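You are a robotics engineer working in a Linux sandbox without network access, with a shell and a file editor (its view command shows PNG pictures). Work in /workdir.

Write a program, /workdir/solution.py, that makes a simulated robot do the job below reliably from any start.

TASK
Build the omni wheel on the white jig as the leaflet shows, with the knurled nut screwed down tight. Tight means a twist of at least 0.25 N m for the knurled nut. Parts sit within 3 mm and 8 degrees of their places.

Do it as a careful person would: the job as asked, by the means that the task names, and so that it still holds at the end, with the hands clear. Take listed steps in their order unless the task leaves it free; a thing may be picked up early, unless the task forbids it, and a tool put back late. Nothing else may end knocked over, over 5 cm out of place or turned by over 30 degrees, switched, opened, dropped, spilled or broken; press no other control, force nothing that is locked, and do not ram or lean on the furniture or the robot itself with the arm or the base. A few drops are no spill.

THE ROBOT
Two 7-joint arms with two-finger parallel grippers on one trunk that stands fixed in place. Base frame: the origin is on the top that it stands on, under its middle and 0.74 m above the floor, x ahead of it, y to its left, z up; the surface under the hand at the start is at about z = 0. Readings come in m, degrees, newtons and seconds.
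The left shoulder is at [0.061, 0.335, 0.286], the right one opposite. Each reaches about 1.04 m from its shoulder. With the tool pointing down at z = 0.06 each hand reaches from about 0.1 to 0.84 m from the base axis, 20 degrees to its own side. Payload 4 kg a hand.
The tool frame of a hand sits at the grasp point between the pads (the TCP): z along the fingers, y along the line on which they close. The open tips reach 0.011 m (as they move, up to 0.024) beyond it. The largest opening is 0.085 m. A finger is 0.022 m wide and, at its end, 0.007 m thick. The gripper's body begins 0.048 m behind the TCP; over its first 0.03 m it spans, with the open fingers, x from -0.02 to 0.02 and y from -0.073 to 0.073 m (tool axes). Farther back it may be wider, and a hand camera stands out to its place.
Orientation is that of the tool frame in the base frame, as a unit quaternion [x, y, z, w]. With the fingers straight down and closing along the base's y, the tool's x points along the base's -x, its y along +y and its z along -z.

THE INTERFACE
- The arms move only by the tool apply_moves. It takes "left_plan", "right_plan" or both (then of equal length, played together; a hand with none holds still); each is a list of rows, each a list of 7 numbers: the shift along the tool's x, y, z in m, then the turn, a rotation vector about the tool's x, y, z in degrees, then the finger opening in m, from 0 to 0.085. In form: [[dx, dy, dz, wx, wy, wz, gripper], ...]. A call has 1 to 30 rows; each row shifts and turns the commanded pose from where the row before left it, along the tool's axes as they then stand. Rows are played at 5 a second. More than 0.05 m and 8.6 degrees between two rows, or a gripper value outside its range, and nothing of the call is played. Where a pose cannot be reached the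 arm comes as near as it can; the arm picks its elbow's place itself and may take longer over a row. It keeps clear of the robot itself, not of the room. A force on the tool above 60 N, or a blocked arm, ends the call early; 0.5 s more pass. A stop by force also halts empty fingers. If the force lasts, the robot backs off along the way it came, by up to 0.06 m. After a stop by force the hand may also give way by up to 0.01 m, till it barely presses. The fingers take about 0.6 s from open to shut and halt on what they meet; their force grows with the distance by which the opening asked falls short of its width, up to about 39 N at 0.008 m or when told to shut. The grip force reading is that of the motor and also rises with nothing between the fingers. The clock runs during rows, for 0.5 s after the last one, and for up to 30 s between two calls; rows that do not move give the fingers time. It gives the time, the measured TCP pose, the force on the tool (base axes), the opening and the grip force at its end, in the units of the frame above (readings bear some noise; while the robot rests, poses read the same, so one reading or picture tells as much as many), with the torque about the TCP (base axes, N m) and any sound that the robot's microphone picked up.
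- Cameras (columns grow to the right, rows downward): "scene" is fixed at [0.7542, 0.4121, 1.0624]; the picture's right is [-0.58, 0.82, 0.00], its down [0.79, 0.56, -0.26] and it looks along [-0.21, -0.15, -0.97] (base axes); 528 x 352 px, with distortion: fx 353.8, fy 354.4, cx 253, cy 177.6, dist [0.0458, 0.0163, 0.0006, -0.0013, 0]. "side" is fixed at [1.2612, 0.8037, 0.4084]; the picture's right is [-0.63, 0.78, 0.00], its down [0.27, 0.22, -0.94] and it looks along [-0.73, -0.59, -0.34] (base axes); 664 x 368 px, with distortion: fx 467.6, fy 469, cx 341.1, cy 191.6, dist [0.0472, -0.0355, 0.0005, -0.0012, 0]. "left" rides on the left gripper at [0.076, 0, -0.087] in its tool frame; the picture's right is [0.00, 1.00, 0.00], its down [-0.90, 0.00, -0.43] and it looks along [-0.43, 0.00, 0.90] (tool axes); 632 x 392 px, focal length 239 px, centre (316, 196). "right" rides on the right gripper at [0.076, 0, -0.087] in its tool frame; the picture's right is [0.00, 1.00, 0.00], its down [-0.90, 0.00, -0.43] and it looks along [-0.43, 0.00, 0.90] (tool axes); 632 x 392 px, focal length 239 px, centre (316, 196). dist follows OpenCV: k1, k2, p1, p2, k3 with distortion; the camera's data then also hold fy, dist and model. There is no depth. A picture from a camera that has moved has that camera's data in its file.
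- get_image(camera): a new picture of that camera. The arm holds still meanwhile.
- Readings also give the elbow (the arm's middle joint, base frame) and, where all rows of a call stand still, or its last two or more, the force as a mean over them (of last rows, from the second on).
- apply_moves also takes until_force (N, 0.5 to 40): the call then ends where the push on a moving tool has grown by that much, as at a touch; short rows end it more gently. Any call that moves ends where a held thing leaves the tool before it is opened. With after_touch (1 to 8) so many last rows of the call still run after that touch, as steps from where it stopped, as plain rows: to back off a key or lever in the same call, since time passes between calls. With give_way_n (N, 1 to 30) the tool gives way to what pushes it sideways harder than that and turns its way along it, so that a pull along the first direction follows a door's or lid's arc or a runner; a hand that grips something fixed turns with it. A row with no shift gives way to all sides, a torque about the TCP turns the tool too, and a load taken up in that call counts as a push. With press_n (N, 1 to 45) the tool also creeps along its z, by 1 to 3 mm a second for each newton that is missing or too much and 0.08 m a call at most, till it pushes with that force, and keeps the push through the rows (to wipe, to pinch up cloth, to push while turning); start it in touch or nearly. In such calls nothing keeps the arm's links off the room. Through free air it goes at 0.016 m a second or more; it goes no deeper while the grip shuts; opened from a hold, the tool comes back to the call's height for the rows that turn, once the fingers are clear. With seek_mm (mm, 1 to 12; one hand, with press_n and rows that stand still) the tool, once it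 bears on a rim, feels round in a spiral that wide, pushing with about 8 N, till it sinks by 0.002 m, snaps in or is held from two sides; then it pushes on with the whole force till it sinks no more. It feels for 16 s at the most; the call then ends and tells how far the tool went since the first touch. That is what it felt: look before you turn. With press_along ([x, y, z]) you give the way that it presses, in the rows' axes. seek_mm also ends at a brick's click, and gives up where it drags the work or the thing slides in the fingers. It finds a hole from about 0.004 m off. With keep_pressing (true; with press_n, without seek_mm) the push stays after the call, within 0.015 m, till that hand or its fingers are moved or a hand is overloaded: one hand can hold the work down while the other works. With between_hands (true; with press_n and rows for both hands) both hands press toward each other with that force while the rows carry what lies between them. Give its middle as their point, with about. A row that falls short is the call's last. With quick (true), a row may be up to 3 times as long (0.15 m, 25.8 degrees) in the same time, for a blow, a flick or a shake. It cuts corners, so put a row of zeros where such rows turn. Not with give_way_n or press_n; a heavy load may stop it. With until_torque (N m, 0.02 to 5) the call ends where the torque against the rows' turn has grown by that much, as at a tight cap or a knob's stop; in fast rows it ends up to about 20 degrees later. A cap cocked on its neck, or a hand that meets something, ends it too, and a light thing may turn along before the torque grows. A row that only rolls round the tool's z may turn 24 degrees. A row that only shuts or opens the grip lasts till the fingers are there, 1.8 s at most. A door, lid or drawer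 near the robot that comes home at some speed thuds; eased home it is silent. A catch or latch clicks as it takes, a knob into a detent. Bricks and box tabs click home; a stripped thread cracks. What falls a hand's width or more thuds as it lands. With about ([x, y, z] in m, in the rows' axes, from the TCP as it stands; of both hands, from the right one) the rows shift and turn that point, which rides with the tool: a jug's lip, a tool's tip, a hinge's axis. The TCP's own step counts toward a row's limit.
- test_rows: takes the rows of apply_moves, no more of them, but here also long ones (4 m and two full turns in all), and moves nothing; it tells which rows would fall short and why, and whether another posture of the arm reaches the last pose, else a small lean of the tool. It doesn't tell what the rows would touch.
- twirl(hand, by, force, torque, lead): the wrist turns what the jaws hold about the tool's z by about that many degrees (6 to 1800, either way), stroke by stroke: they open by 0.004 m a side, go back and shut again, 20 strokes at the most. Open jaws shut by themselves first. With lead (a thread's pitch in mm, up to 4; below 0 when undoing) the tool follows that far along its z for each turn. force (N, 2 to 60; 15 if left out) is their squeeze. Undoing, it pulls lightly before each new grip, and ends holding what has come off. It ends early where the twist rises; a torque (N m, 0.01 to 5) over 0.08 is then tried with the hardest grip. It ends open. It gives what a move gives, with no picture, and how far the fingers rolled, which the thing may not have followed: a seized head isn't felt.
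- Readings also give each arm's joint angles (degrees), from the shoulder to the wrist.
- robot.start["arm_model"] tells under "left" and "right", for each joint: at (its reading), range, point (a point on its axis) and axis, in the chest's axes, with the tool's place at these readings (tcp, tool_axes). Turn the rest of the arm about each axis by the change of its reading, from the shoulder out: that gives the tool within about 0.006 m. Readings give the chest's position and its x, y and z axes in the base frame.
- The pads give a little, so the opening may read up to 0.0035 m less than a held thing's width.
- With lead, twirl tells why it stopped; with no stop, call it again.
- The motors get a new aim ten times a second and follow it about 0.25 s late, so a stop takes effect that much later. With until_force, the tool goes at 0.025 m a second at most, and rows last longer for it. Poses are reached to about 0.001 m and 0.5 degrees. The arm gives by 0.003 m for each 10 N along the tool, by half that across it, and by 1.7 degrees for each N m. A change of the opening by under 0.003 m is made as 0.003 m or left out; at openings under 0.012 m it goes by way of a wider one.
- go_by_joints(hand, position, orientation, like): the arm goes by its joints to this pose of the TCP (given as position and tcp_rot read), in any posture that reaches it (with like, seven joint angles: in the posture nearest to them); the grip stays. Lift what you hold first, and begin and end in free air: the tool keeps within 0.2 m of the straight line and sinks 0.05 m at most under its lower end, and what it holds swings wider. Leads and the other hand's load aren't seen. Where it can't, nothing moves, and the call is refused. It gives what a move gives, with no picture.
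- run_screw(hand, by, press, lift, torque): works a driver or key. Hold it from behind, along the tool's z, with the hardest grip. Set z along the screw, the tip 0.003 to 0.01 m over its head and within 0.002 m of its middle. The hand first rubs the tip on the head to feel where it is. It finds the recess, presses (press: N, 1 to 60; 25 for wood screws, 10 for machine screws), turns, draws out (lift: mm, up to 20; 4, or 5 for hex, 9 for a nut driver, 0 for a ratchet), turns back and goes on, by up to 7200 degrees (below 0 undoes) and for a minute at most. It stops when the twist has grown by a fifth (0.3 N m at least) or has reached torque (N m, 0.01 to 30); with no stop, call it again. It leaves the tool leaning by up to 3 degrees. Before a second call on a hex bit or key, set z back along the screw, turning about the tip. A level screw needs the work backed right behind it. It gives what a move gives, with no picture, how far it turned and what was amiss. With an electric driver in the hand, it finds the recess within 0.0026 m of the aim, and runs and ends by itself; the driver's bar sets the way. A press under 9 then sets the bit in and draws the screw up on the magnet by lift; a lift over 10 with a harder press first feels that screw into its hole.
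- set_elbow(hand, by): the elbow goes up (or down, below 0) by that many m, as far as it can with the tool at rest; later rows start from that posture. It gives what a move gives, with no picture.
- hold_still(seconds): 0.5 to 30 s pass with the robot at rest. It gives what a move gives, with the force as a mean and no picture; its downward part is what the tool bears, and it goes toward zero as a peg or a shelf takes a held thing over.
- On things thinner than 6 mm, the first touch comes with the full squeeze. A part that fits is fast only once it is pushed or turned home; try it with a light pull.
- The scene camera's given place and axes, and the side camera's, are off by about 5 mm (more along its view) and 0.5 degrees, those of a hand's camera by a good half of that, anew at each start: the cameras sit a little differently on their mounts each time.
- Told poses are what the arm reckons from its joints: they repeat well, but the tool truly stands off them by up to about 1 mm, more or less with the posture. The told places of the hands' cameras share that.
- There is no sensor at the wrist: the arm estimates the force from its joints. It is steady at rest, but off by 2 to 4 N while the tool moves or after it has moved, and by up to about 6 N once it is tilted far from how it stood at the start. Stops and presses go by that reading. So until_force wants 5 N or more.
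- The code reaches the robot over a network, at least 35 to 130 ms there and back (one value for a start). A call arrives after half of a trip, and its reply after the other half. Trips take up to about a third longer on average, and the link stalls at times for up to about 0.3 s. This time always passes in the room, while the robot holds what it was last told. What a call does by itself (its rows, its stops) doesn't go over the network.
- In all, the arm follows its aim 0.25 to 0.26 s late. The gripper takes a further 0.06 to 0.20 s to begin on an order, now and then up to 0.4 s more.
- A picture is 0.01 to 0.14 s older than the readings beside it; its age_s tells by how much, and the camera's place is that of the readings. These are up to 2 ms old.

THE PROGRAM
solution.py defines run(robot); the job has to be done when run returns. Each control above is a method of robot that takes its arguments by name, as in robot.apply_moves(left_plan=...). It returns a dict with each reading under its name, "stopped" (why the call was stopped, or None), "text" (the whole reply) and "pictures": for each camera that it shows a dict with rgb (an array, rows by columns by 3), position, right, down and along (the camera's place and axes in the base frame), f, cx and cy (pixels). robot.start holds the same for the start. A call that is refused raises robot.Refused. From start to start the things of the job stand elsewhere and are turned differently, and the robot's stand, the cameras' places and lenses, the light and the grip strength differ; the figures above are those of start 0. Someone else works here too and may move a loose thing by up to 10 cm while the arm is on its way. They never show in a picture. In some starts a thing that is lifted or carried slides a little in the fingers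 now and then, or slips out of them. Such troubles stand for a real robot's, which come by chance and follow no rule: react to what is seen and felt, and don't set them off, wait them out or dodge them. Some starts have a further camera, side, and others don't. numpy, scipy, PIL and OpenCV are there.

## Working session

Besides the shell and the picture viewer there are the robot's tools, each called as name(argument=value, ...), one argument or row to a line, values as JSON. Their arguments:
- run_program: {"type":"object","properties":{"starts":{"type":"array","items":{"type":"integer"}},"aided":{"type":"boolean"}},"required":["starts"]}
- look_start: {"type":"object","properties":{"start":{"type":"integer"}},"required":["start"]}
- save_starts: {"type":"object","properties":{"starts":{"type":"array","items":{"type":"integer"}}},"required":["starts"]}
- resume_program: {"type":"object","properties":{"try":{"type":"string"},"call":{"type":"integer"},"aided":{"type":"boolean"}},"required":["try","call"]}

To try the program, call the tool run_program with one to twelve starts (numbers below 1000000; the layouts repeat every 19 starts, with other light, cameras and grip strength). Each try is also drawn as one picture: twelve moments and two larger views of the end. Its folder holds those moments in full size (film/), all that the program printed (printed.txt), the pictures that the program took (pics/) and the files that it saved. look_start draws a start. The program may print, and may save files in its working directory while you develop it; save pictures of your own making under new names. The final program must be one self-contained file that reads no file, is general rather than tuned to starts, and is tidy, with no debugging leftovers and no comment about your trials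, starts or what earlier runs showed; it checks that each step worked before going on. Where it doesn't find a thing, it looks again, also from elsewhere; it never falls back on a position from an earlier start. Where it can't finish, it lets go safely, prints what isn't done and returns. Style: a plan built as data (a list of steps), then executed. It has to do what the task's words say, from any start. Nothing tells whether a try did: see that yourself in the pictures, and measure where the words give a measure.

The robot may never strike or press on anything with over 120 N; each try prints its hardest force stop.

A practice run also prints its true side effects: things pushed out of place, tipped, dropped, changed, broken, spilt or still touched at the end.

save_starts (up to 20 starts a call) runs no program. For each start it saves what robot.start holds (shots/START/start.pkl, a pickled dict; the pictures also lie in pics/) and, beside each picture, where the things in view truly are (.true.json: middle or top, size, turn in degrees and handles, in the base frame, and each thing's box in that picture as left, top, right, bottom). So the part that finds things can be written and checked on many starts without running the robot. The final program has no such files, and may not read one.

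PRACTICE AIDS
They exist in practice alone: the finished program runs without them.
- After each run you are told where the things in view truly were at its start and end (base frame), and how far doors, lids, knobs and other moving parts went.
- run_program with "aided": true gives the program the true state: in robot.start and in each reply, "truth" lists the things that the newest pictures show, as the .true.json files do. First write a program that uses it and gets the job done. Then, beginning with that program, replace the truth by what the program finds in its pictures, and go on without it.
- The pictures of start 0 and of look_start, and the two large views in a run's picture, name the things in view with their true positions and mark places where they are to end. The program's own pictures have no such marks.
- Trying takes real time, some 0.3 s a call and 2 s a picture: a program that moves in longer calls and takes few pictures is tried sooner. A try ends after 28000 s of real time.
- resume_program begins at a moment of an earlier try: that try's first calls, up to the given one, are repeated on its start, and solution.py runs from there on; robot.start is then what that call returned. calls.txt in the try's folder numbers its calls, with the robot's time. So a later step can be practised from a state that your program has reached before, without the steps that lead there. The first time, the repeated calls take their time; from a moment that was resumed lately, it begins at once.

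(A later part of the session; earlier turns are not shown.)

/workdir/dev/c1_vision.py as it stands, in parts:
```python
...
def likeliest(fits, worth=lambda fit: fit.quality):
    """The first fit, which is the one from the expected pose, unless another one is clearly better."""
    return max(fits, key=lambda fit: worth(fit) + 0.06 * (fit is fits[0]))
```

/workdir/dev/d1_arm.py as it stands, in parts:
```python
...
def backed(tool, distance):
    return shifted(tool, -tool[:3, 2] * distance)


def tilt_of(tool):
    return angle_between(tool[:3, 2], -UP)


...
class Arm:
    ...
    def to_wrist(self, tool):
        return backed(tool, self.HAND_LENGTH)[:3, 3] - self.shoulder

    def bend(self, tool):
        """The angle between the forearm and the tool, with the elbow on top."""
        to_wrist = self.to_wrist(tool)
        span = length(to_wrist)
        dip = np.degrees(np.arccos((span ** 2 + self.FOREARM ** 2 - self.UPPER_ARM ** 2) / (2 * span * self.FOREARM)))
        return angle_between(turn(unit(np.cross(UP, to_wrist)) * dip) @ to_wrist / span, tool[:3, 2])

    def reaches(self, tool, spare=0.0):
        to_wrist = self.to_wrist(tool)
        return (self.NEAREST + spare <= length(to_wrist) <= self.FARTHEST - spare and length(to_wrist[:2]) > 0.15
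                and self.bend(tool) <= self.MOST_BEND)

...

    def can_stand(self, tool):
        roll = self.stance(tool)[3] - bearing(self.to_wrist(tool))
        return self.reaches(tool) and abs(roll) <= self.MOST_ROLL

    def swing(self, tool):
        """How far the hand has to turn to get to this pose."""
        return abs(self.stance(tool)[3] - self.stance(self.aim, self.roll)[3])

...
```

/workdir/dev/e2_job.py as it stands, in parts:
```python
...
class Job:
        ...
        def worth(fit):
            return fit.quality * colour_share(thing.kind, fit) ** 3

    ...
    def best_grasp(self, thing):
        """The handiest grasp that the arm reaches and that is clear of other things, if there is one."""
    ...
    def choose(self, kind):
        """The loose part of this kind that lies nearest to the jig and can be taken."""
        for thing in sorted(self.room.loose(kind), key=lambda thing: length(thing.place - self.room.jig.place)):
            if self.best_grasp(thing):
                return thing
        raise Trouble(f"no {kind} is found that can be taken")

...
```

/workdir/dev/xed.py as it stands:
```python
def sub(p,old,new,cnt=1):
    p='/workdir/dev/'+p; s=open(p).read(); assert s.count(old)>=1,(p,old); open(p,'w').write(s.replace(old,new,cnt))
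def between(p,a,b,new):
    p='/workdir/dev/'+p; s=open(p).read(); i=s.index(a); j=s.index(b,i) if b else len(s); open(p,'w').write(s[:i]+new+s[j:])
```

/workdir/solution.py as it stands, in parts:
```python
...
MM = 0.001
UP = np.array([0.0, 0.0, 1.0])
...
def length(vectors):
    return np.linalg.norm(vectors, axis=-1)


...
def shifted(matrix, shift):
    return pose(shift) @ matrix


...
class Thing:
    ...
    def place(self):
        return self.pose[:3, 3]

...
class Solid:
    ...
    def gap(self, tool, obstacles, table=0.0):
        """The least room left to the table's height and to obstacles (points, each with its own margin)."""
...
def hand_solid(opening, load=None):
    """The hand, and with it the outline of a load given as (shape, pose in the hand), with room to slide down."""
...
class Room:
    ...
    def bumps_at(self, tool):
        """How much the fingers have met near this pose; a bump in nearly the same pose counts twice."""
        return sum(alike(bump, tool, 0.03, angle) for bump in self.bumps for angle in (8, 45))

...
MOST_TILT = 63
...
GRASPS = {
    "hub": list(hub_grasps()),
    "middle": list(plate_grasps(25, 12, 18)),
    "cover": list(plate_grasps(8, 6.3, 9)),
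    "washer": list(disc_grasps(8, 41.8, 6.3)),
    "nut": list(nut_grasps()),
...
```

```bash
cd /workdir/dev; cat e2_job.py
```

```text
# ---------------------------------------------------------------- the job

HOME = (0.47, 0.25, 90)
LOOKOUTS = [  # rounds of places to look from: x, y and the way of the tool's x, as for the left hand
    [(0.27, 0.2, 90), HOME, (0.66, 0.22, 90)],
    [(0.62, 0.08, 90), (0.35, 0.07, 90)],
    [(0.36, 0.2, 0), (0.64, 0.3, 0), (0.5, 0.15, -90)],
]
ROUND_ABOUT = [(0, 0.1, 0), (90, 0.1, 0), (-90, 0.1, 0)]
LOOKOUT_HEIGHT, TRIES, ON_SEAT, PITCH = 0.31, 8, 2.5 * MM, 1.75 * MM
SURE_COLOUR = 0.78  # the shadow in an empty pocket is partly as black as a roller
TWISTS = [0.45] * 9 + [0.3] * 4  # N m, one for each go at the nut; a weak grip slips short of the higher one


class Job:
    def __init__(self, robot):
        self.robot, self.room, self.to_do = robot, Room(), list(PLAN)
        self.arms, pictures = [Arm(robot, "left"), Arm(robot, "right")], robot.start["pictures"]
        views = [View(pictures["scene"])] + [View(pictures[arm.hand], arm) for arm in self.arms]
        found = sightings(views, ["jig"], 0.6)
        if found and found[0].pose[1, 3] < 0:
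            self.arms.reverse()
        self.arm, self.held, self.in_hand = self.arms[0], None, None

    # ---- getting to know the table

    def prepare(self, _):
        """Gives the job to the arm on the jig's side, parks the other one and finds all the things."""
        room = self.room
        for self.arm, idle in (self.arms, self.arms[::-1]):
            up, parked = raised(idle.aim, LOOKOUT_HEIGHT), pose((0.376, 0.17 * idle.side, 0.45), idle.aim[:3, :3])
            idle.move(*filter(idle.reaches, [up]), parked)
            self.arm.move(raised(self.arm.aim, LOOKOUT_HEIGHT))
            for views in self.look_round():
                for sighting in sightings(views, ["jig"], 0.65)[:1]:
                    room.things = [Thing("jig", sighting.pose)]
                    room.survey(views, self.wanted())
                    self.calibrate()
                    for view in views:
                        view.correct(self.arm.mount)
                    if not room.survey(views, self.wanted()):
                        self.search()
                    return room.note_rails()
        raise Trouble("the jig isn't found")

    def wanted(self):
        return [step.kind for step in self.to_do if step.kind]

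    def go_to_lookout(self, x, y, yaw):
        self.travel(pose((x, y * self.arm.side, LOOKOUT_HEIGHT), tool_axes(yaw * self.arm.side)), WIDE)

    def look_round(self):
        """Looks over the table from more and more places, and gives all the views after each round."""
        views = []
        for places in LOOKOUTS:
            for place in places:
                self.go_to_lookout(*place)
                views.append(self.arm.look())
                keep(views[-1])  # dev
            yield views

    def search(self):
        """Looks for the loose parts anew, if need be from every place. Tells whether all were found."""
        return any(self.room.survey(views, self.wanted()) for views in self.look_round())

    def look_at(self, place, stances):
        """Gives views of a place, from those stances that are free: each a yaw, a height and a shift ahead."""
        arm = self.arm
        ahead = bearing(place - arm.shoulder)
        for yaw, height, beyond in stances:
            tool = pose(place + UP * height + heading(ahead) * beyond, tool_axes(ahead + yaw * arm.side))
            if arm.reaches(tool) and hand_solid(WIDE).gap(tool, self.room.obstacles()) > 0.005:
                self.travel(tool, WIDE)
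                yield arm.look()

    def calibrate(self):
        """Finds how the hand's camera sits, from pictures of the jig taken from several sides."""
        arm, jig = self.arm, self.room.jig
        views = list(self.look_at(jig.place, [(90, 0.1, 0), (90, 0.1, -0.14), (90, 0.1, 0.14),
                                              (0, 0.12, 0.02), (0, 0.12, -0.09), (-90, 0.1, 0)]))
        jig.pose = max((Fit(views[:1], jig.shape, jig.pose @ level(yaw=yaw), (4, 4, 4, 0, 0, 4))
                        for yaw in range(0, 72, 12)), key=lambda fit: fit.quality).pose
        for spread in (4, 1):
            fits = [Fit([view], jig.shape, jig.pose, (spread, spread, spread, 0.3, 0.3, 1.5),
                        others=self.room.around(jig)) for view in views]
            for fit in fits * (spread == 1): note("calibrate", "jig", fit, fit.views[0])  # dev
            fits = [fit for fit in fits if fit.quality > GOOD_FIT]
            if len(fits) < 3:
                raise Trouble("the jig isn't seen well")
            arm.mount, jig.pose = camera_mount(fits)
        print("mount", (arm.mount * [1000, 1000, 1000, 1, 1, 1]).round(2), (jig.place * 1000).round(2), yaw_of(jig.pose))  # dev

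    # ---- moving and measuring

    def travel(self, goal, opening=None):
        arm = self.arm
        if opening and opening < arm.width - 0.005:
            arm.grip(opening)
        arm.opening = opening or arm.opening
        solid = hand_solid(max(arm.width, arm.opening), (self.held.shape, self.in_hand) if self.held else None)
        arm.move(*self.room.route(arm, goal, solid, self.held))

    def measure(self, view, thing, spread, odd_lies=(), least_colour=0.5):
        """Fits a thing near its known pose, else in odd lies, and notes the new pose if the picture bears it out."""
        def worth(fit):
            return fit.quality * colour_share(thing.kind, fit) ** 3

        if self.held:
            self.held.pose = view.tool @ self.in_hand
        others = self.room.around(thing)
        fits = (Fit([view], thing.shape, guess, spread, turn(UP * yaw_of(guess)), others)
                for guess, spread in [(thing.pose, spread), *odd_lies])
        fit = next(fits)
        if worth(fit) < SURE_FIT:
            fit = likeliest([fit, *fits], worth)
        note("measure", thing.kind, fit, view)  # dev
        if fit.guess is not thing.pose: print("      ODD tilt", round(angle_between(fit.pose[:3, 2], UP)))  # dev
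        if fit.quality < GOOD_FIT or colour_share(thing.kind, fit) < least_colour:
            print("      rejected")  # dev
            return False
        self.room.update(thing, fit.pose)
        return True

    def fit_held(self, view, in_hand):
        """Fits the part in the hand. It may have slid there, so a wide search competes with a close one."""
        thing = self.held
        spread = (1, 0.3, 0.6, 0, 0.7, 0.5) if thing.kind == "roller" else (1.5, 1, 1.5, 1, 2, 1.5)
        close, wide = (Fit([view], thing.shape, view.tool @ in_hand, spread, view.tool[:3, :3])
                       for spread in (spread, (4, 0.3, 4, 0, 7, 0.5)))
        tag = "" if in_hand is self.in_hand else "U"; note("held" + tag, thing.kind, close, view); note("wide" + tag, thing.kind, wide, view)  # dev
        if likeliest([close, wide]) is wide: print("      SLID")  # dev
        return likeliest([close, wide])

    def measure_held(self, view):
        """Notes how the part lies in the hand, if the picture shows that."""
        fit = self.fit_held(view, self.in_hand)
        if fit.quality > GOOD_FIT:
            self.in_hand = inverse(view.tool) @ fit.pose
        return fit.quality > GOOD_FIT

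    def holds_upturned(self):
        view = self.arm.look()
        return self.fit_held(view, self.in_hand @ UPTURNED).quality > self.fit_held(view, self.in_hand).quality

    # ---- taking and putting down

    def best_grasp(self, thing):
        """The handiest grasp that the arm reaches and that is clear of other things, if there is one."""
        def drawbacks(grasp):
            return room.bumps_at(grasp.tool), grasp.awkward, tilt_of(grasp.tool) + arm.swing(grasp.tool) / 100

        arm, room = self.arm, self.room
        options = [grasp._replace(tool=thing.pose @ grasp.tool) for grasp in GRASPS[thing.kind]]
        options = [grasp for grasp in options if tilt_of(grasp.tool) < MOST_TILT + 1 and arm.can_stand(grasp.tool)
                   and arm.reaches(backed(grasp.tool, 0.06)) and arm.reaches(shifted(grasp.tool, UP * 0.09))]
        options.sort(key=drawbacks)
        table = min(0.0, thing.place[2])
        for margin in (0.01, 0.003):
            obstacles = room.obstacles(thing, thing.kind == "roller", margin)
            for grasp in options:
                if all(hand_solid(width).gap(grasp.tool, obstacles, table) > MM for width in (grasp.opening, grasp.width)):
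                    return grasp
        return None

    def choose(self, kind):
        """The loose part of this kind that lies nearest to the jig and can be taken."""
        for thing in sorted(self.room.loose(kind), key=lambda thing: length(thing.place - self.room.jig.place)):
            if self.best_grasp(thing):
                return thing
        raise Trouble(f"no {kind} is found that can be taken")

    def approach(self, thing):
        """Goes over a part and looks at it from close by. Returns the grasp for it."""
        arm, grasp = self.arm, self.best_grasp(thing)
        spread = (0.7, 0.7, 0, 0, 0, 0) if thing.base else (3, 3, 0.3, 0, 0, 4 * (thing.kind not in DISCS))
        for _ in range(4):
            if grasp is None:
                raise Trouble(f"the {thing.kind} can't be reached")
            self.travel(backed(grasp.tool, 0.06), grasp.opening)
            if not self.measure(arm.look(), thing, spread, () if thing.base else thing.odd_lies()):
                raise Trouble(f"the {thing.kind} isn't where it was")
            before, grasp = grasp, self.best_grasp(thing)
            if grasp and grasp.width == before.width and alike(grasp.tool, before.tool, 0.008, 20):
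                return grasp
        raise Trouble(f"the {thing.kind} doesn't stay put")

    def reach_for(self, thing):
        """Brings the open fingers down on both sides of a part. Returns the grasp."""
        arm, grasp = self.arm, self.approach(thing)
        arm.move(backed(grasp.tool, 0.025))
        for height in (0.008, 0.0):
            arm.move(backed(grasp.tool, height), pace=0.01, touching=True)
            say("down", height, arm, backed(grasp.tool, height))  # dev
            if carry(inverse(grasp.tool), arm.tool[:3, 3])[2] < -height - 0.0025:
                self.room.bumps.append(grasp.tool)
                raise Trouble(f"the fingers met something beside the {thing.kind}")
        return grasp

    def take(self, thing):
        """Grips a part and lifts it. Tells whether it can be built in as it is held."""
        arm, grasp = self.arm, self.reach_for(thing)
        in_hand, lay_flat = inverse(arm.tool) @ thing.pose, angle_between(thing.pose[:3, 2], UP) < 10
        arm.grip(0.0)
        say("gripped", thing.kind, arm, grasp.tool, round(tilt_of(grasp.tool)), grasp.awkward)  # dev
        try:
            if not -7 * MM < arm.width - grasp.width < 3.5 * MM:
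                raise Trouble(f"the fingers didn't close on the {thing.kind}")
            arm.holding = arm.width
            arm.move(shifted(grasp.tool, UP * 0.015), pace=0.005, touching=True, until_force=20)
        except Trouble:
            arm.grip(grasp.opening)
            self.room.bumps.append(grasp.tool)
            raise
        if thing.kind == "roller" and not grasp.awkward:  # the fingers have centred it and turned it straight
            in_hand = pose(in_hand[:3, 3] * [1, 0, 1], turn([180, 0, 0]) @ turn(UP * 90))
        self.held, self.in_hand = thing, in_hand
        arm.move(shifted(grasp.tool, UP * 0.04), pace=0.015)
        return lay_flat and not grasp.awkward

    def lower(self, seat, tool, stages, wiggle=(0, 0, 0)):
        """Lowers the held part stage by stage, and wiggles it where it is held up. Tells whether it got down."""
        arm = self.arm
        arm.move(shifted(tool, UP * stages[0] * MM), pace=0.02)
        for stage in stages[1:]:
            goal = shifted(tool, UP * stage * MM)
            arm.move(goal, pace=0.004, touching=True)
            say("lower", stage, arm, goal)  # dev
            for x, y, yaw in np.diag(wiggle)[[2, 1, 0]]:
                if (x or y or yaw) and arm.tool[2, 3] > goal[2, 3] + 1.5 * MM:
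                    offsets = [level(x * sign * MM, y * sign * MM, 0, yaw * sign) for sign in (1, -1, 0)]
                    arm.move(*(seat @ offset @ inverse(seat) @ goal for offset in offsets), pace=0.0012, touching=True)
                    say("WIGGLE", (x, y, yaw), arm, goal)  # dev
            if arm.tool[2, 3] > goal[2, 3] + 1.8 * MM:
                return False
            if arm.tool[2, 3] < goal[2, 3] + 0.9 * MM:
                arm.settle(0.4)
        return True

    def let_go(self):
        arm, thing = self.arm, self.held
        thing.pose, self.held = arm.tool @ self.in_hand, None
        arm.grip(arm.width + WAYS[thing.kind].release * MM)
        say("let go", thing.kind, arm, arm.aim)  # dev
        self.back_off()

    def back_off(self):
        self.arm.move(backed(self.arm.aim, 0.02), pace=0.007, touching=True)
        self.arm.move(backed(self.arm.aim, 0.04), pace=0.02)

    def tool_to_leave(self):
        """The tool's pose on the held part as that is to lie. An upturned nut is set on its rim, to tip over."""
        if tilt_of(inverse(self.in_hand)) < 100:
            return inverse(self.in_hand)
        tool = pose(axes=tool_axes(0, (min(ANY_TILT), 0)))
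        points = carry(tool @ self.in_hand, self.held.shape.points)
        return shifted(tool, -points[points[:, 2].argmin()] - [self.held.shape.radius, 0, 0])

    def places_aside(self):
        """Poses on free pieces of table where the upright hand reaches the held part; last, where it came from."""
        arm, thing, leaving = self.arm, self.held, self.tool_to_leave()
        obstacles, solid = self.room.obstacles(thing), hand_solid(arm.width + 0.01)
        place, rest = carry(arm.tool, self.in_hand[:3, 3]), -thing.shape.extent[0, 2]
        for turned, spot in itertools.product((0, 60, -60, 120, -120, 180), self.room.free_spots(thing, place)):
            swing = bearing(spot - arm.shoulder) - bearing(place - arm.shoulder)
            seat = level(*spot[:2], rest, yaw_of(arm.tool) - yaw_of(leaving) + swing + turned)
            if (all(arm.reaches(pose(spot + UP * z, tool_axes(0)), 0.02) for z in (0, 0.12))
                    and all(arm.can_stand(shifted(seat @ leaving, UP * z)) for z in (0, 0.04, 0.12))
                    and solid.gap(seat @ leaving, obstacles, table=-0.03) > 0.005):
                yield seat
        yield thing.home

    def put_aside(self):
        """Puts the held part down by feel on the nearest free place."""
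        thing, seat = self.held, next(self.places_aside())
        self.travel(shifted(seat @ self.tool_to_leave(), UP * 0.04))
        stages = (12, 7, 3, 0) if self.measure_held(self.arm.look()) else range(36, -1, -4)
        self.lower(seat, seat @ self.tool_to_leave(), stages)
        self.let_go()
        thing.pose = thing.home = seat

    def take_to_build(self, thing):
        """Takes a part as it has to go in; if need be it is put down and taken anew."""
        for _ in range(5):
            if not self.take(thing):
                self.put_aside()
            elif thing.kind == "nut" and self.holds_upturned():
                self.put_aside()
                thing.pose = thing.pose @ UPTURNED
            else:
                return
        raise Trouble(f"the {thing.kind} can't be held as it has to go in")

    def make_room(self, step):
        """Moves away the loose parts that lie where the wheel or the fingers will be."""
        for thing in self.room.loose():
            cloud = thing.cloud()
            in_the_way = length((cloud - self.room.jig.place)[:, :2]) < np.where(cloud[:, 2] > 0.015, 0.085, 0.066)
            if thing.kind != step.kind and in_the_way.any() and self.best_grasp(thing):
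                self.take(thing)
                self.put_aside()

    # ---- building

    def seat_of(self, step):
        seat = self.room.built(step.base)[0].pose @ step.seat
        return level(*seat[:3, 3], yaw_of(seat))

    def tool_on(self, step):
        """The pose of the tool that puts the held part on the step's seat with the least turning of the hand."""
        tools = [self.seat_of(step) @ turned @ inverse(self.in_hand) for turned in WAYS[step.kind].turns]
        solid, obstacles = hand_solid(self.arm.width), with_margin(self.room.leaflet, 0.005)
        tools = [tool for tool in tools if self.arm.can_stand(tool) and solid.gap(tool, obstacles) > 0]
        if not tools:
            raise Trouble(f"the {step.kind} can't be brought to its place")
        return min(tools, key=self.arm.swing)

    def bring(self, step):
        """Takes the step's part and lowers it onto its seat."""
        arm, way, (base,) = self.arm, WAYS[step.kind], self.room.built(step.base)
        self.make_room(step)
        self.take_to_build(self.choose(step.kind))
        for nudge in (0, 0.7, -0.7, 0):
            tool = self.tool_on(step)
            self.travel(shifted(tool, (UP * way.hover - heading(yaw_of(tool)) * way.aside) * MM))
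            view = arm.look()
            if not self.measure_held(view):
                raise Trouble(f"the {step.kind} isn't seen in the hand")
            if not self.measure(view, base, (1, 1, 0.4, 0.1, 0.1, 0.3 if step.base == "jig" else 2)):
                raise Trouble(f"the {base.kind} isn't seen")
            seat = self.seat_of(step)
            tool = shifted(self.tool_on(step), seat[:3, 1] * nudge * MM)
            arm.move(shifted(tool, UP * way.hover * MM))
            if self.lower(seat, tool, way.stages, way.wiggle):
                return
            arm.move(shifted(tool, UP * way.hover * MM), pace=0.01)
        raise Trouble(f"the {step.kind} doesn't go in")

    def lies_on_seat(self, step, thing):
        """Looks, if need be from several sides, whether a part lies on the step's seat, and notes it if so."""
        (base,), thing.pose = self.room.built(step.base), self.seat_of(step)
        spread = (0.5, 0.7, 0.3, 0.3, 0, 0.7) if thing.kind == "roller" else (1, 1, 1, 0.5, 0.5, 2)
        others = self.look_at(thing.place, ROUND_ABOUT)
        for view in itertools.chain([self.arm.look()], others):
            if thing.kind == "roller":
                self.measure(view, base, (1, 1, 0.4, 0.1, 0.1, 2))
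            thing.pose = seat = self.seat_of(step)
            if self.measure(view, thing, spread, (), SURE_COLOUR) and length(thing.place - seat[:3, 3]) < ON_SEAT:
                print("   seat miss", (carry(inverse(seat), thing.place) * 1000).round(2))  # dev
                thing.base, thing.seat = base, step.seat
                return True
        return False

    def confirm(self, step, thing):
        if not self.lies_on_seat(step, thing):
            raise Trouble(f"the {thing.kind} isn't seen in its place")

    def build(self, step):
        self.bring(step)
        thing = self.held
        self.let_go()
        self.confirm(step, thing)

    def start_nut(self, step):
        """Sets the nut on the end of the stud and gives it its first turn."""
        self.bring(step)
        if length(self.in_hand[:2, 3]) > 2.5 * MM or angle_between(self.in_hand[:3, 2], -UP) > 5:
            raise Trouble("the nut has slid off the axis of the hand")
        self.arm.play([np.zeros(6)] * 8, press_n=5)
        print("   nut touches at", ((self.arm.tool @ self.in_hand)[:3, 3] - self.seat_of(step)[:3, 3]) * 1000)  # dev
        if (self.arm.tool @ self.in_hand)[2, 3] < self.seat_of(step)[2, 3] - 4 * MM:
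            raise Trouble("the nut sinks down the stud and doesn't bear on the thread")
        nut, self.held = self.held, None
        self.arm.twirl(1, PITCH, TWISTS[0])
        self.back_off()
        self.confirm(step, nut)

    def tighten(self, step):
        """Turns the nut till it stops the wrist three times running, and checks that it lies on the washer."""
        (nut,), stops = self.room.built("nut"), 0
        for twist in TWISTS:
            nut.pose = level(*nut.place)
            self.reach_for(nut)
            to_go = max(0.0, nut.place[2] - self.seat_of(step)[2, 3])
            turns = min(to_go / PITCH + 1, 2.0)
            stops = stops + 1 if self.arm.twirl(turns, PITCH, twist) else 0
            nut.pose = shifted(nut.pose, -UP * min(to_go, turns * PITCH))
            self.back_off()
            if stops == 3:
                return self.confirm(step, nut)
        raise Trouble("the nut doesn't get tight")

    # ---- running the plan

    def clear_hand(self):
        """Takes the hand up from the work and puts down what it still holds."""
        arm = self.arm
        if self.held and not arm.holding:
            self.room.things.remove(self.held)
            self.held = None
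            arm.grip(arm.width + 0.006)
        arm.move(shifted(arm.aim, UP * 0.03) if self.held else backed(arm.aim, 0.03), pace=0.01, touching=True)
        arm.move(raised(arm.aim, 0.14), pace=0.02, touching=True)
        arm.settle(1.0)
        if self.held:
            self.put_aside()

    def recover(self, step):
        """Gets ready for another try. Tells whether the step's part is in its place after all."""
        snap(self.robot, self.arm)  # dev
        self.clear_hand()
        self.go_to_lookout(*HOME)
        self.arm.unwind()
        if not step.kind or self.search() or len(self.room.loose(step.kind)) == self.wanted().count(step.kind):
            return False
        thing = Thing(step.kind, self.seat_of(step))
        self.room.things.append(thing)
        if self.lies_on_seat(step, thing):
            return True
        thing.pose = self.seat_of(step)  # it may lie askew on the wheel
        views = self.look_at(thing.place, ROUND_ABOUT)
        if not any(self.measure(view, thing, (3, 3, 3, 3, 3, 5), thing.odd_lies(), SURE_COLOUR) for view in views):
            self.room.things.remove(thing)
        return False

    def carry_out(self, step):
        print("STEP", step.name, self.arm.reply["t"])  # dev
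        for attempt in range(TRIES):
            try:
                if not (attempt and self.recover(step)):
                    getattr(self, step.action)(step)
                return True
            except (Trouble, self.robot.Refused) as trouble:
                print(f"{step.name}: {trouble}")
        return False

    def withdraw(self):
        for _ in range(TRIES):
            try:
                self.clear_hand()
                return self.arm.move(raised(self.arm.aim, 0.25), touching=True)
            except (Trouble, self.robot.Refused) as trouble:
                print(f"withdrawing: {trouble}")


def camera_mount(fits):
    """The camera's mounting and the jig's pose that agree best with the edges found in all these fits."""
    def misses(values):
        mount, where = values[:6] * [MM, MM, MM, 1, 1, 1], level(*values[6:9] * MM, values[9])
        rows = [values[:3] / 4, values[3:6] / 0.3, [values[8] / 0.1]]
        for fit in fits:
            (edges,) = fit.edges
            edges.view.correct(mount)
            off = ((edges.view.project(carry(where, edges.local)) - edges.pixels) * edges.across).sum(1)
            rows.append((off - fit.target) * np.sqrt(fit.weight) * 0.5)
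        return np.concatenate(rows)

    first = np.r_[np.zeros(6), fits[0].pose[:3, 3] / MM, yaw_of(fits[0].pose)]
    values = least_squares(misses, first, x_scale="jac").x
    misses(values)
    return values[:6] * [MM, MM, MM, 1, 1, 1], level(*values[6:9] * MM, values[9])


def run(robot):
    job = Job(robot)
    while job.to_do and job.carry_out(job.to_do[0]):
        job.to_do.pop(0)
    job.withdraw()
    if job.to_do:
        print("Not done: " + "; ".join(step.name for step in job.to_do) + ".")
    else:
        print("The wheel is built and its nut is tight.")
```

```bash
cd /workdir/dev; cat d2_room.py; cat e1_grips.py
```

```text
# ---------------------------------------------------------------- the things on the table, and ways between them

class Thing:
    """A part or the jig. Once built in, it has a seat on another thing."""

    def __init__(self, kind, where):
        self.kind, self.shape, self.pose, self.home = kind, SHAPES[kind], where, where
        self.base = self.seat = None

    @property
    def place(self):
        return self.pose[:3, 3]

    @property
    def fixed(self):
        return self.base is not None or self.kind == "jig"

    def cloud(self):
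        return carry(self.pose, np.r_[self.shape.points[::2], self.shape.body])

    def odd_lies(self):
        """How a part that has fallen may lie near its noted place: poses, each with the spread for a fit."""
        flat = level(*self.place, yaw_of(self.pose))
        if self.kind == "roller":  # flat at any height and turn, or with one end propped up
            propped = [flat @ pose(UP * 3 * MM, turn([tilt, 0, 0])) for tilt in (-38, -28, 28, 38)]
            return ([(flat @ level(yaw=yaw), (3, 3, 3, 0, 0, 10)) for yaw in range(0, 180, 30)]
                    + [(lie, (3, 3, 1, 1.5, 0, 7)) for lie in propped])
        if self.kind in DISCS and self.place[2] < 0.03:
            on_rim = pose(UP * self.shape.radius, turn([90, 0, 0])) @ pose(-self.shape.middle)
            spot = level(*carry(self.pose, self.shape.middle)[:2])
            lies = [(spot @ level(yaw=yaw) @ on_rim, (5, 5, 0.5, 3, 3, 8)) for yaw in range(0, 360, 20)]
            return lies + [(spot @ UPTURNED, (3, 3, 0.3, 0, 0, 0))] * (self.kind == "nut")
        return [(shifted(flat, UP * rise * MM), (4, 4, 4, 5, 5, 5)) for rise in (0, 12, 24)]


class Solid:
    """Convex blocks that move with the tool."""

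    def __init__(self, blocks):
        self.blocks, self.corners = blocks, np.concatenate(blocks)
        self.planes = [np.unique(ConvexHull(block).equations.round(6), axis=0) for block in blocks]

    def gap(self, tool, obstacles, table=0.0):
        """The least room left to the table's height and to obstacles (points, each with its own margin)."""
        local = carry(inverse(tool), obstacles[:, :3])
        near = ((local > self.corners.min(0) - 0.05) & (local < self.corners.max(0) + 0.05)).all(1)
        gaps = [((local[near] @ planes[:, :3].T + planes[:, 3]).max(1) - obstacles[near, 3]).min(initial=0.03)
                for planes in self.planes]
        return min(*gaps, carry(tool, self.corners)[:, 2].min() - table)


@functools.lru_cache(maxsize=None)
def bare_hand(opening):
    upper_parts = [((30, 100), (-30, 30), (-125, -72)),  # camera
                   ((30, 80), (-47, 47), (-200, -135)),  # the wrist's own camera
                   ((-14, 14), (-70, 70), (-112, -74)),  # knuckles
                   ((-56, 45), (-45, 45), (-350, -85))]  # wrist
    return Solid(gripper_blocks(opening) + [box(*ranges, step=1000) * MM for ranges in upper_parts])


def hand_solid(opening, load=None):
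    """The hand, and with it the outline of a load given as (shape, pose in the hand), with room to slide down."""
    hand = bare_hand(round(opening, 3))
    if load is None:
        return hand
    shape, in_hand = load
    outline = box(*shape.extent.T, 1) if shape is SHAPES["roller"] else post((0, 0), shape.radius, *shape.extent[:, 2])
    outline = carry(in_hand, outline)
    return Solid(hand.blocks + [np.r_[outline, outline + [0, 0, 0.01]]])


def with_margin(points, margin):
    return np.c_[points, np.full(len(points), margin)]


def post(middle, radius, bottom, top):
    """Points on an upright cylinder."""
    ring, heights = circle(radius, middle, 20), np.linspace(bottom, top, 2 + int((top - bottom) / 0.015))
    return np.concatenate([np.c_[ring, np.full(len(ring), z)] for z in heights])


ROBOT_POSTS = np.r_[post((0.06, 0.33), 0.048, 0, 0.25), post((0.06, -0.33), 0.048, 0, 0.25),
                    post((0.02, 0), 0.05, 0, 0.1), post((0.02, 0), 0.025, 0.1, 0.5)]
RAILS = np.concatenate([box((-26, 26), (side * 18, side * 25), (15, 21), 3.5) for side in (-1, 1)]) * MM


class Room:
    """What is known of the table: things, the leaflet on its stand and the roller tray."""

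    def __init__(self):
        self.things, self.bumps, self.space = [], [], np.zeros(COARSE.points.shape[:2])
        self.leaflet = self.tray = self.rails = np.zeros((0, 3))

    @property
    def jig(self):
        return self.things[0]

    def loose(self, kind=None):
        return [thing for thing in self.things if not thing.fixed and kind in (None, thing.kind)]

    def built(self, kind=None):
        return [thing for thing in self.things if thing.fixed and kind in (None, thing.kind)]

    def survey(self, views, wanted):
        """Finds the loose parts of a list of kinds, and what else is on the table. Tells whether all were found."""
        leaflet = find_leaflet(views, self.jig.place)
        self.leaflet = self.leaflet if leaflet is None else leaflet
        table, self.tray = seen_as(views, "table").max(0) > 0.5, find_tray(views)
        self.things, missing = self.built(), list(wanted)
        for sighting in sightings(views, set(wanted), 0.45):
            thing = self.identify(sighting) if missing else None
            if thing and thing.kind in missing:
                missing.remove(thing.kind)
                self.things.append(thing)
                table |= length((COARSE.points - thing.place)[..., :2]) < thing.shape.radius + 0.01
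        self.space = COARSE.room_in(cv2.morphologyEx(table.astype(np.uint8), cv2.MORPH_CLOSE, np.ones((3, 3))))
        print("survey", missing, [(t.kind, *(t.place * 1000).round().astype(int).tolist(), round(yaw_of(t.pose))) for t in self.loose()])  # dev
        return not missing

    def identify(self, sighting):
        """The new thing that a sighting shows, if it is none of the known ones and its edges bear it out."""
        _, kind, where, view = sighting
        place, radius = where[:3, 3], SHAPES[kind].radius
        if (any(length((thing.place - place)[:2]) < max(radius, thing.shape.radius) for thing in self.things)
                or not view.shows(place[None] + UP * LOOKS[kind].height * MM,
                                  [(thing.shape, thing.pose) for thing in self.things])[0]):
            return None
        if kind == "roller":
            in_tray = (length((self.tray - place)[:, :2]) < 0.008).any()
            where = shifted(where, UP * (0.018 if in_tray else 0.012))
        guesses = [(kind, where)]
        if kind == "middle":  # its two layers of arms look alike from above
            guesses.append((kind, where @ level(yaw=36)))
        if kind in DISCS:
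            guesses = [(disc, where) for disc in DISCS]
        fits = [(kind, Fit([view], SHAPES[kind], guess, (3, 3, 0.5, 0, 0, 5 * (kind not in DISCS))))
                for kind, guess in guesses]
        kind, fit = max(fits, key=lambda pair: pair[1].quality)
        print("     id", [(k, round(f.quality, 2)) for k, f in fits]) if len(fits) > 1 else 0  # dev
        return Thing(kind, level(*fit.pose[:2, 3], where[2, 3], yaw_of(fit.pose))) if fit.quality > GOOD_FIT else None

    def note_rails(self):
        """Notes where the tray's rails run, from the rollers that lie on them side by side."""
        poses = [roller.pose for roller in self.loose("roller") if roller.place[2] > 0.015]
        if poses:
            yaw = bearing(np.median([heading(2 * yaw_of(where)) for where in poses], 0)) / 2
            self.rails = np.concatenate([carry(level(*where[:2, 3], 0, yaw), RAILS) for where in poses])

    def free_spots(self, thing, near):
        """Places on the table where a thing can be put down, the nearest first."""
        radius = thing.shape.radius
        spots = COARSE.points[::3, ::3][self.space[::3, ::3] > radius + 0.025]
        others = np.concatenate([other.cloud() for other in self.things if other is not thing])
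        for spot in sorted(spots, key=lambda spot: length(spot - near)):
            if (length(spot - self.jig.place) > radius + 0.1
                    and length((others - spot)[:, :2]).min() > radius + 0.025):
                yield spot

    def update(self, thing, where):
        """Notes a new pose of a thing, and of the rollers that it bears."""
        thing.pose = where
        for roller in self.built("roller"):
            if roller.base is thing:
                roller.pose = where @ roller.seat

    def around(self, thing):
        """The shapes and poses of the other things that may hide this one."""
        return [(other.shape, other.pose) for other in self.things
                if other is not thing and length(other.place - thing.place) < 0.16]

    def bumps_at(self, tool):
        """How much the fingers have met near this pose; a bump in nearly the same pose counts twice."""
        return sum(alike(bump, tool, 0.03, angle) for bump in self.bumps for angle in (8, 45))

    def obstacles(self, without=None, into_tray=False, margin=0.01):
        """Points that the hand must stay off, each with a margin: none for parts, this one for what is less sure."""
        clouds = [thing.cloud() for thing in self.things if thing is not without]
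        return np.r_[with_margin(np.concatenate(clouds + [self.rails if into_tray else self.tray]), 0.0),
                     with_margin(np.r_[self.leaflet, ROBOT_POSTS], margin)]

    def route(self, arm, goal, solid, without=None):
        """Goals for the arm that lead to this one past the things in the way, with as much room as can be had."""
        def clear(tool):
            wanted = min(room, *(gap + widening * length(tool[:3, 3] - place) for place, gap in ends))
            return arm.reaches(tool, spare=-0.006) and solid.gap(tool, obstacles) > wanted - 0.001

        for room, widening, margin in ((0.012, 0.2, 0.01), (0.005, 0.2, 0.01), (0.002, 0.05, 0.005)):
            obstacles = self.obstacles(without, margin=margin)
            ends = [(end[:3, 3], solid.gap(end, obstacles)) for end in (arm.aim, goal)]
            for goals in arm.ways_to(goal):
                if all(map(clear, arm.way(goals, 0.012))):
                    return goals
        raise Trouble("there is no free way")


# ---------------------------------------------------------------- how each part is held and where it goes (mm)

# A grasp: the tool's pose on the part, the part's width there, how wide the fingers open to get there, and how
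# awkward it is. A part is built in only with a grasp that is not awkward at all; else it is put down and taken anew.
Grasp = namedtuple("Grasp", "tool width opening awkward")
MOST_TILT = 63
ANY_TILT = range(-45, MOST_TILT + 1, 3)


def pinches(point, way, width, depth, room, tilts, awkward=0):
    """Grasps that reach so deep under a point of a part's top, with the tool's x pointing this way."""
    for tilt in tilts:
        # A tilted finger dips into the part with one corner; that corner's cut is centred on the point.
        axes, slope, sign = tool_axes(way, heading(way)[:2] * tilt), np.tan(np.radians(abs(tilt))), np.copysign(1, tilt)
        behind = depth * slope
        ahead = min(FINGER_WIDTH * np.hypot(1, slope) - behind, depth / max(slope, 1e-6))
        tips = point - UP * depth + sign * (axes[:, 0] * FINGER_WIDTH - heading(way) * (ahead - behind)) / 2
        yield Grasp(backed(pose(tips * MM, axes), tip_reach(width * MM)), width * MM, (width + room) * MM,
                    awkward + (tilt != 0))


def hub_grasps():
    for angle, flip in itertools.product(range(0, 360, 72), (90, -90)):
        yield from pinches(1.5 * heading(angle) + UP * 42.4, angle + flip, 28.5, 20, 20, ANY_TILT)


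def plate_grasps(top, depth, most_tilt):
    """Upright fingers wedge into two pockets. Tilted ones would ride up there, so they take the neck of an arm."""
    slight, steep = range(-most_tilt, most_tilt + 1, 3), [tilt for tilt in ANY_TILT if abs(tilt) >= 30]
    for angle, flip in itertools.product(range(0, 360, 72), (0, 180)):
        yield from pinches(10.6 * heading(angle + 36) + UP * top, angle + 36 + flip, 48.5, depth, 22, slight)
        yield from pinches(32.1 * heading(angle) + UP * top, angle + flip, 13.8, 6.3, 9, steep)


def disc_grasps(top, width, depth, tilts=ANY_TILT):
    for way in range(0, 360, 15):
        yield from pinches(UP * top, way, width, depth, 16, tilts)


def nut_grasps():
    """An upturned nut is taken with the hand as flat as can be, so that the hand can swing it over."""
    yield from disc_grasps(14.2, 37.6, 9.5)
    for grasp in disc_grasps(10.2, 37.6, 8.5, range(39, MOST_TILT + 1, 3)):
        yield grasp._replace(tool=UPTURNED @ grasp.tool, awkward=2 + MOST_TILT - round(tilt_of(grasp.tool)))


def roller_grasps():
    """The fingers take the barrel, leaning round it if need be; in a tight place the axle's ends, or only the top."""
    for way, tilt in itertools.product((90, -90), ANY_TILT):
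        axes, depth = tool_axes(way, heading(way + 90)[:2] * tilt), 6 * MM * (1 - abs(tilt) / 75)
        yield Grasp(backed(pose(axes=axes), tip_reach(24 * MM) - depth), 24 * MM, 30.5 * MM, 0)
    for way in (0, 180):
        yield from pinches(UP * 5, way, 46.4, 10, 7, ANY_TILT, awkward=1)
        for skew, aside in itertools.product(range(-35, 36, 7), (0, -2, 2, -4, 4)):
            yield from pinches(UP * 5 + heading(way + skew) * aside, way + skew, 46.4 - skew ** 2 / 250, 10, 7,
                               (0, -10, 10, -20, 20), awkward=2 + abs(skew) * 0.4 + abs(aside))
    for way, aside in itertools.product((90, -90), (0, -4, 4)):
        yield from pinches(UP * 12 + heading(90) * aside, way, 22, 6.5, 6, ANY_TILT, awkward=25 + abs(aside))


GRASPS = {
    "hub": list(hub_grasps()),
    "middle": list(plate_grasps(25, 12, 18)),
    "cover": list(plate_grasps(8, 6.3, 9)),
    "washer": list(disc_grasps(8, 41.8, 6.3)),
    "nut": list(nut_grasps()),
    "roller": list(roller_grasps()),
}

# How a part goes in: the poses on its seat that are alike, how high over it and how far aside the hand looks from,
# the heights at which it feels for a hindrance, how it wiggles then (x, y, turn), and how far the fingers let go.
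Way = namedtuple("Way", "turns hover aside stages wiggle release")
FIFTHS, ANY_TURN = [level(yaw=yaw) for yaw in range(0, 360, 72)], [level(yaw=yaw) for yaw in range(0, 360, 15)]
LEANING = [pose(axes=turn([0, 18, 0])) @ level(yaw=yaw) for yaw in (0, 180)]
WAYS = {
    "hub": Way(FIFTHS, 35, 0, (12, 6, 0), (1.2, 1.2, 3), 12),
    "roller": Way(LEANING, 45, 0, (15, 9, 3, 0), (1.0, 1.6, 0), 6),
    "middle": Way(FIFTHS, 64, 60, (54, 47, 34, 28, 12, 5, 0), (1.2, 1.2, 2), 8),
    "cover": Way(FIFTHS, 40, 60, (29, 22, 12, 6, 3, 0), (1.2, 1.2, 2), 4),
    "washer": Way(ANY_TURN, 32, 35, (21, 15, 8, 0), (1.5, 1.5, 0), 10),
    "nut": Way(ANY_TURN, 16, 35, (5,), (0, 0, 0), 10),
}

Step = namedtuple("Step", "name action kind base seat")


def roller_steps(base, first_pocket, height):
    return [Step(f"roller {k + 1} in the {base} plate", "build", "roller", base,
                 level(yaw=first_pocket + 72 * k) @ level(50.55 * MM, 0, height * MM)) for k in range(5)]


PLAN = [
    Step("jig and parts found", "prepare", None, None, None),
    Step("hub plate on the jig", "build", "hub", "jig", level(z=20 * MM)),
    *roller_steps("hub", 0, 8),
    Step("middle plate on the hub", "build", "middle", "hub", level(z=11 * MM)),
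    *roller_steps("middle", 36, 22),
    Step("cover plate on the middle plate", "build", "cover", "middle", level(z=25 * MM)),
    Step("washer on the stud", "build", "washer", "hub", level(z=44 * MM)),
    Step("nut started on the stud", "start_nut", "nut", "hub", level(z=61 * MM)),
    Step("nut screwed down tight", "tighten", None, "hub", level(z=52 * MM)),
]
```

```bash
cd /workdir/dev; cat xed.py; grep -n "def likeliest" -A 8 c1_vision.py c2_finding.py; cat final.sh build.sh; cat t45.py | head -60
```

```text
def sub(p,old,new,cnt=1):
    p='/workdir/dev/'+p; s=open(p).read(); assert s.count(old)>=1,(p,old); open(p,'w').write(s.replace(old,new,cnt))
def between(p,a,b,new):
    p='/workdir/dev/'+p; s=open(p).read(); i=s.index(a); j=s.index(b,i) if b else len(s); open(p,'w').write(s[:i]+new+s[j:])
c1_vision.py:206:def likeliest(fits, worth=lambda fit: fit.quality):
c1_vision.py-207-    """The first fit, which is the one from the expected pose, unless another one is clearly better."""
c1_vision.py-208-    return max(fits, key=lambda fit: worth(fit) + 0.06 * (fit is fits[0]))
c1_vision.py-209-
c1_vision.py-210-
#!/bin/sh
cd /workdir/dev; cat [a-e]*_*.py | grep -v '  # dev$' > ../solution.py; python3 -m py_compile ../solution.py
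#!/bin/sh
cd /workdir/dev; cat [a-e]*_*.py "$@" > ../solution.py; python3 -m py_compile ../solution.py
import sys,os; sys.path.insert(0,'dev')
D=sys.argv[1]
exec(open('/workdir/dev/lib.py').read().replace('/workdir/dev/',D+'/').replace("'/workdir/dev'",repr(D)))
import t17
truth=t17.truth
src=open('/workdir/dev/fake.py').read(); exec(src[src.index('class R'):src.index("if __name__")])
for s in range(19):
    job=mk(s); arm=job.arm; out=[]; room=job.room; room.note_rails()
    for step in PLAN:
        if not step.kind: continue
        put(arm,pose(room.jig.place+UP*0.13,tool_axes(0)))
        try:
            th=job.choose(step.kind); g=job.best_grasp(th); 
            goals=room.route(arm,backed(g.tool,0.06),hand_solid(g.opening)); out.append((round(tilt_of(g.tool)),g.awkward))
        except Trouble as e: out.append(str(e)); continue
        th.base=room.built(step.base)[0]; th.seat=step.seat; th.pose=job.seat_of(step)
    print(s,out)
```

```bash
cd /workdir/dev; cat > /tmp/e.py <<'EOF'
from xed import *
between('e2_job.py', '''    def best_grasp(self, thing):''', '''    def choose(self, kind):''', '''    def best_grasp(self, thing):
        """The handiest grasp that the arm reaches and that is clear of other things, if there is one."""
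        def drawbacks(grasp):
            effort = tilt_of(grasp.tool) + arm.swing(grasp.tool) / 100
            return not arm.reaches(grasp.tool), room.bumps_at(grasp.tool), grasp.awkward, effort

        def within_reach(tool):
            return (tilt_of(tool) < MOST_TILT + 1 and arm.can_stand(tool, spare=-0.013)
                    and arm.reaches(backed(tool, 0.06)) and arm.reaches(shifted(tool, UP * 0.09)))

        arm, room, table = self.arm, self.room, min(0.0, thing.place[2])
        options = [grasp._replace(tool=thing.pose @ grasp.tool) for grasp in GRASPS[thing.kind]]
        options = sorted((grasp for grasp in options if within_reach(grasp.tool)), key=drawbacks)
        for margin in (0.01, 0.003):
            obstacles = room.obstacles(thing, thing.kind == "roller", margin)
            for grasp in options:
                hands = hand_solid(grasp.opening), hand_solid(grasp.width)
                if all(hand.gap(grasp.tool, obstacles, table) > MM for hand in hands):
                    return grasp
        return None

''')
sub('d1_arm.py','''        return (self.NEAREST + spare <= length(to_wrist) <= self.FARTHEST - spare and length(to_wrist[:2]) > 0.15
                and self.bend(tool) <= self.MOST_BEND)''','''        return (self.NEAREST + max(spare, -0.006) <= length(to_wrist) <= self.FARTHEST - spare
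                and length(to_wrist[:2]) > 0.15 and self.bend(tool) <= self.MOST_BEND)''')
sub('d1_arm.py','''    def can_stand(self, tool):''','''    def can_stand(self, tool, spare=0.0):''')
sub('d1_arm.py','''return self.reaches(tool) and abs(roll)''','''return self.reaches(tool, spare) and abs(roll)''')
sub('c1_vision.py','''def likeliest(fits, worth=lambda fit: fit.quality):
    """The first fit, which is the one from the expected pose, unless another one is clearly better."""
    return max(fits, key=lambda fit: worth(fit) + 0.06 * (fit is fits[0]))''','''def likeliest(fits, lead, worth=lambda fit: fit.quality):
    """The first fit, which is the one from the expected pose, unless another one is better by this lead."""
    return max(fits, key=lambda fit: worth(fit) + lead * (fit is fits[0]))''')
sub('e2_job.py','likeliest([fit, *fits], worth)','likeliest([fit, *fits], 0.06, worth)')
sub('e2_job.py','if likeliest([close, wide]) is wide','if likeliest([close, wide], 0.1) is wide')
sub('e2_job.py','return likeliest([close, wide])','return likeliest([close, wide], 0.1)')
EOF
PYTHONPATH=. python3 /tmp/e.py; grep -n "likeliest" *_*.py; sh final.sh; awk 'length>120' ../solution.py; cd ..; time python3 dev/t45.py /workdir/dev > /tmp/new.txt; diff /tmp/old.txt /tmp/new.txt
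```

```text
c1_vision.py:206:def likeliest(fits, lead, worth=lambda fit: fit.quality):
c2_finding.py:109:    """Where these views seem to show parts of these kinds, the likeliest first."""
e2_job.py:115:            fit = likeliest([fit, *fits], 0.06, worth)
e2_job.py:131:        if likeliest([close, wide], 0.1) is wide: print("      SLID")  # dev
e2_job.py:132:        return likeliest([close, wide], 0.1)
real	2m10.941s
user	2m9.932s
sys	0m0.952s
```

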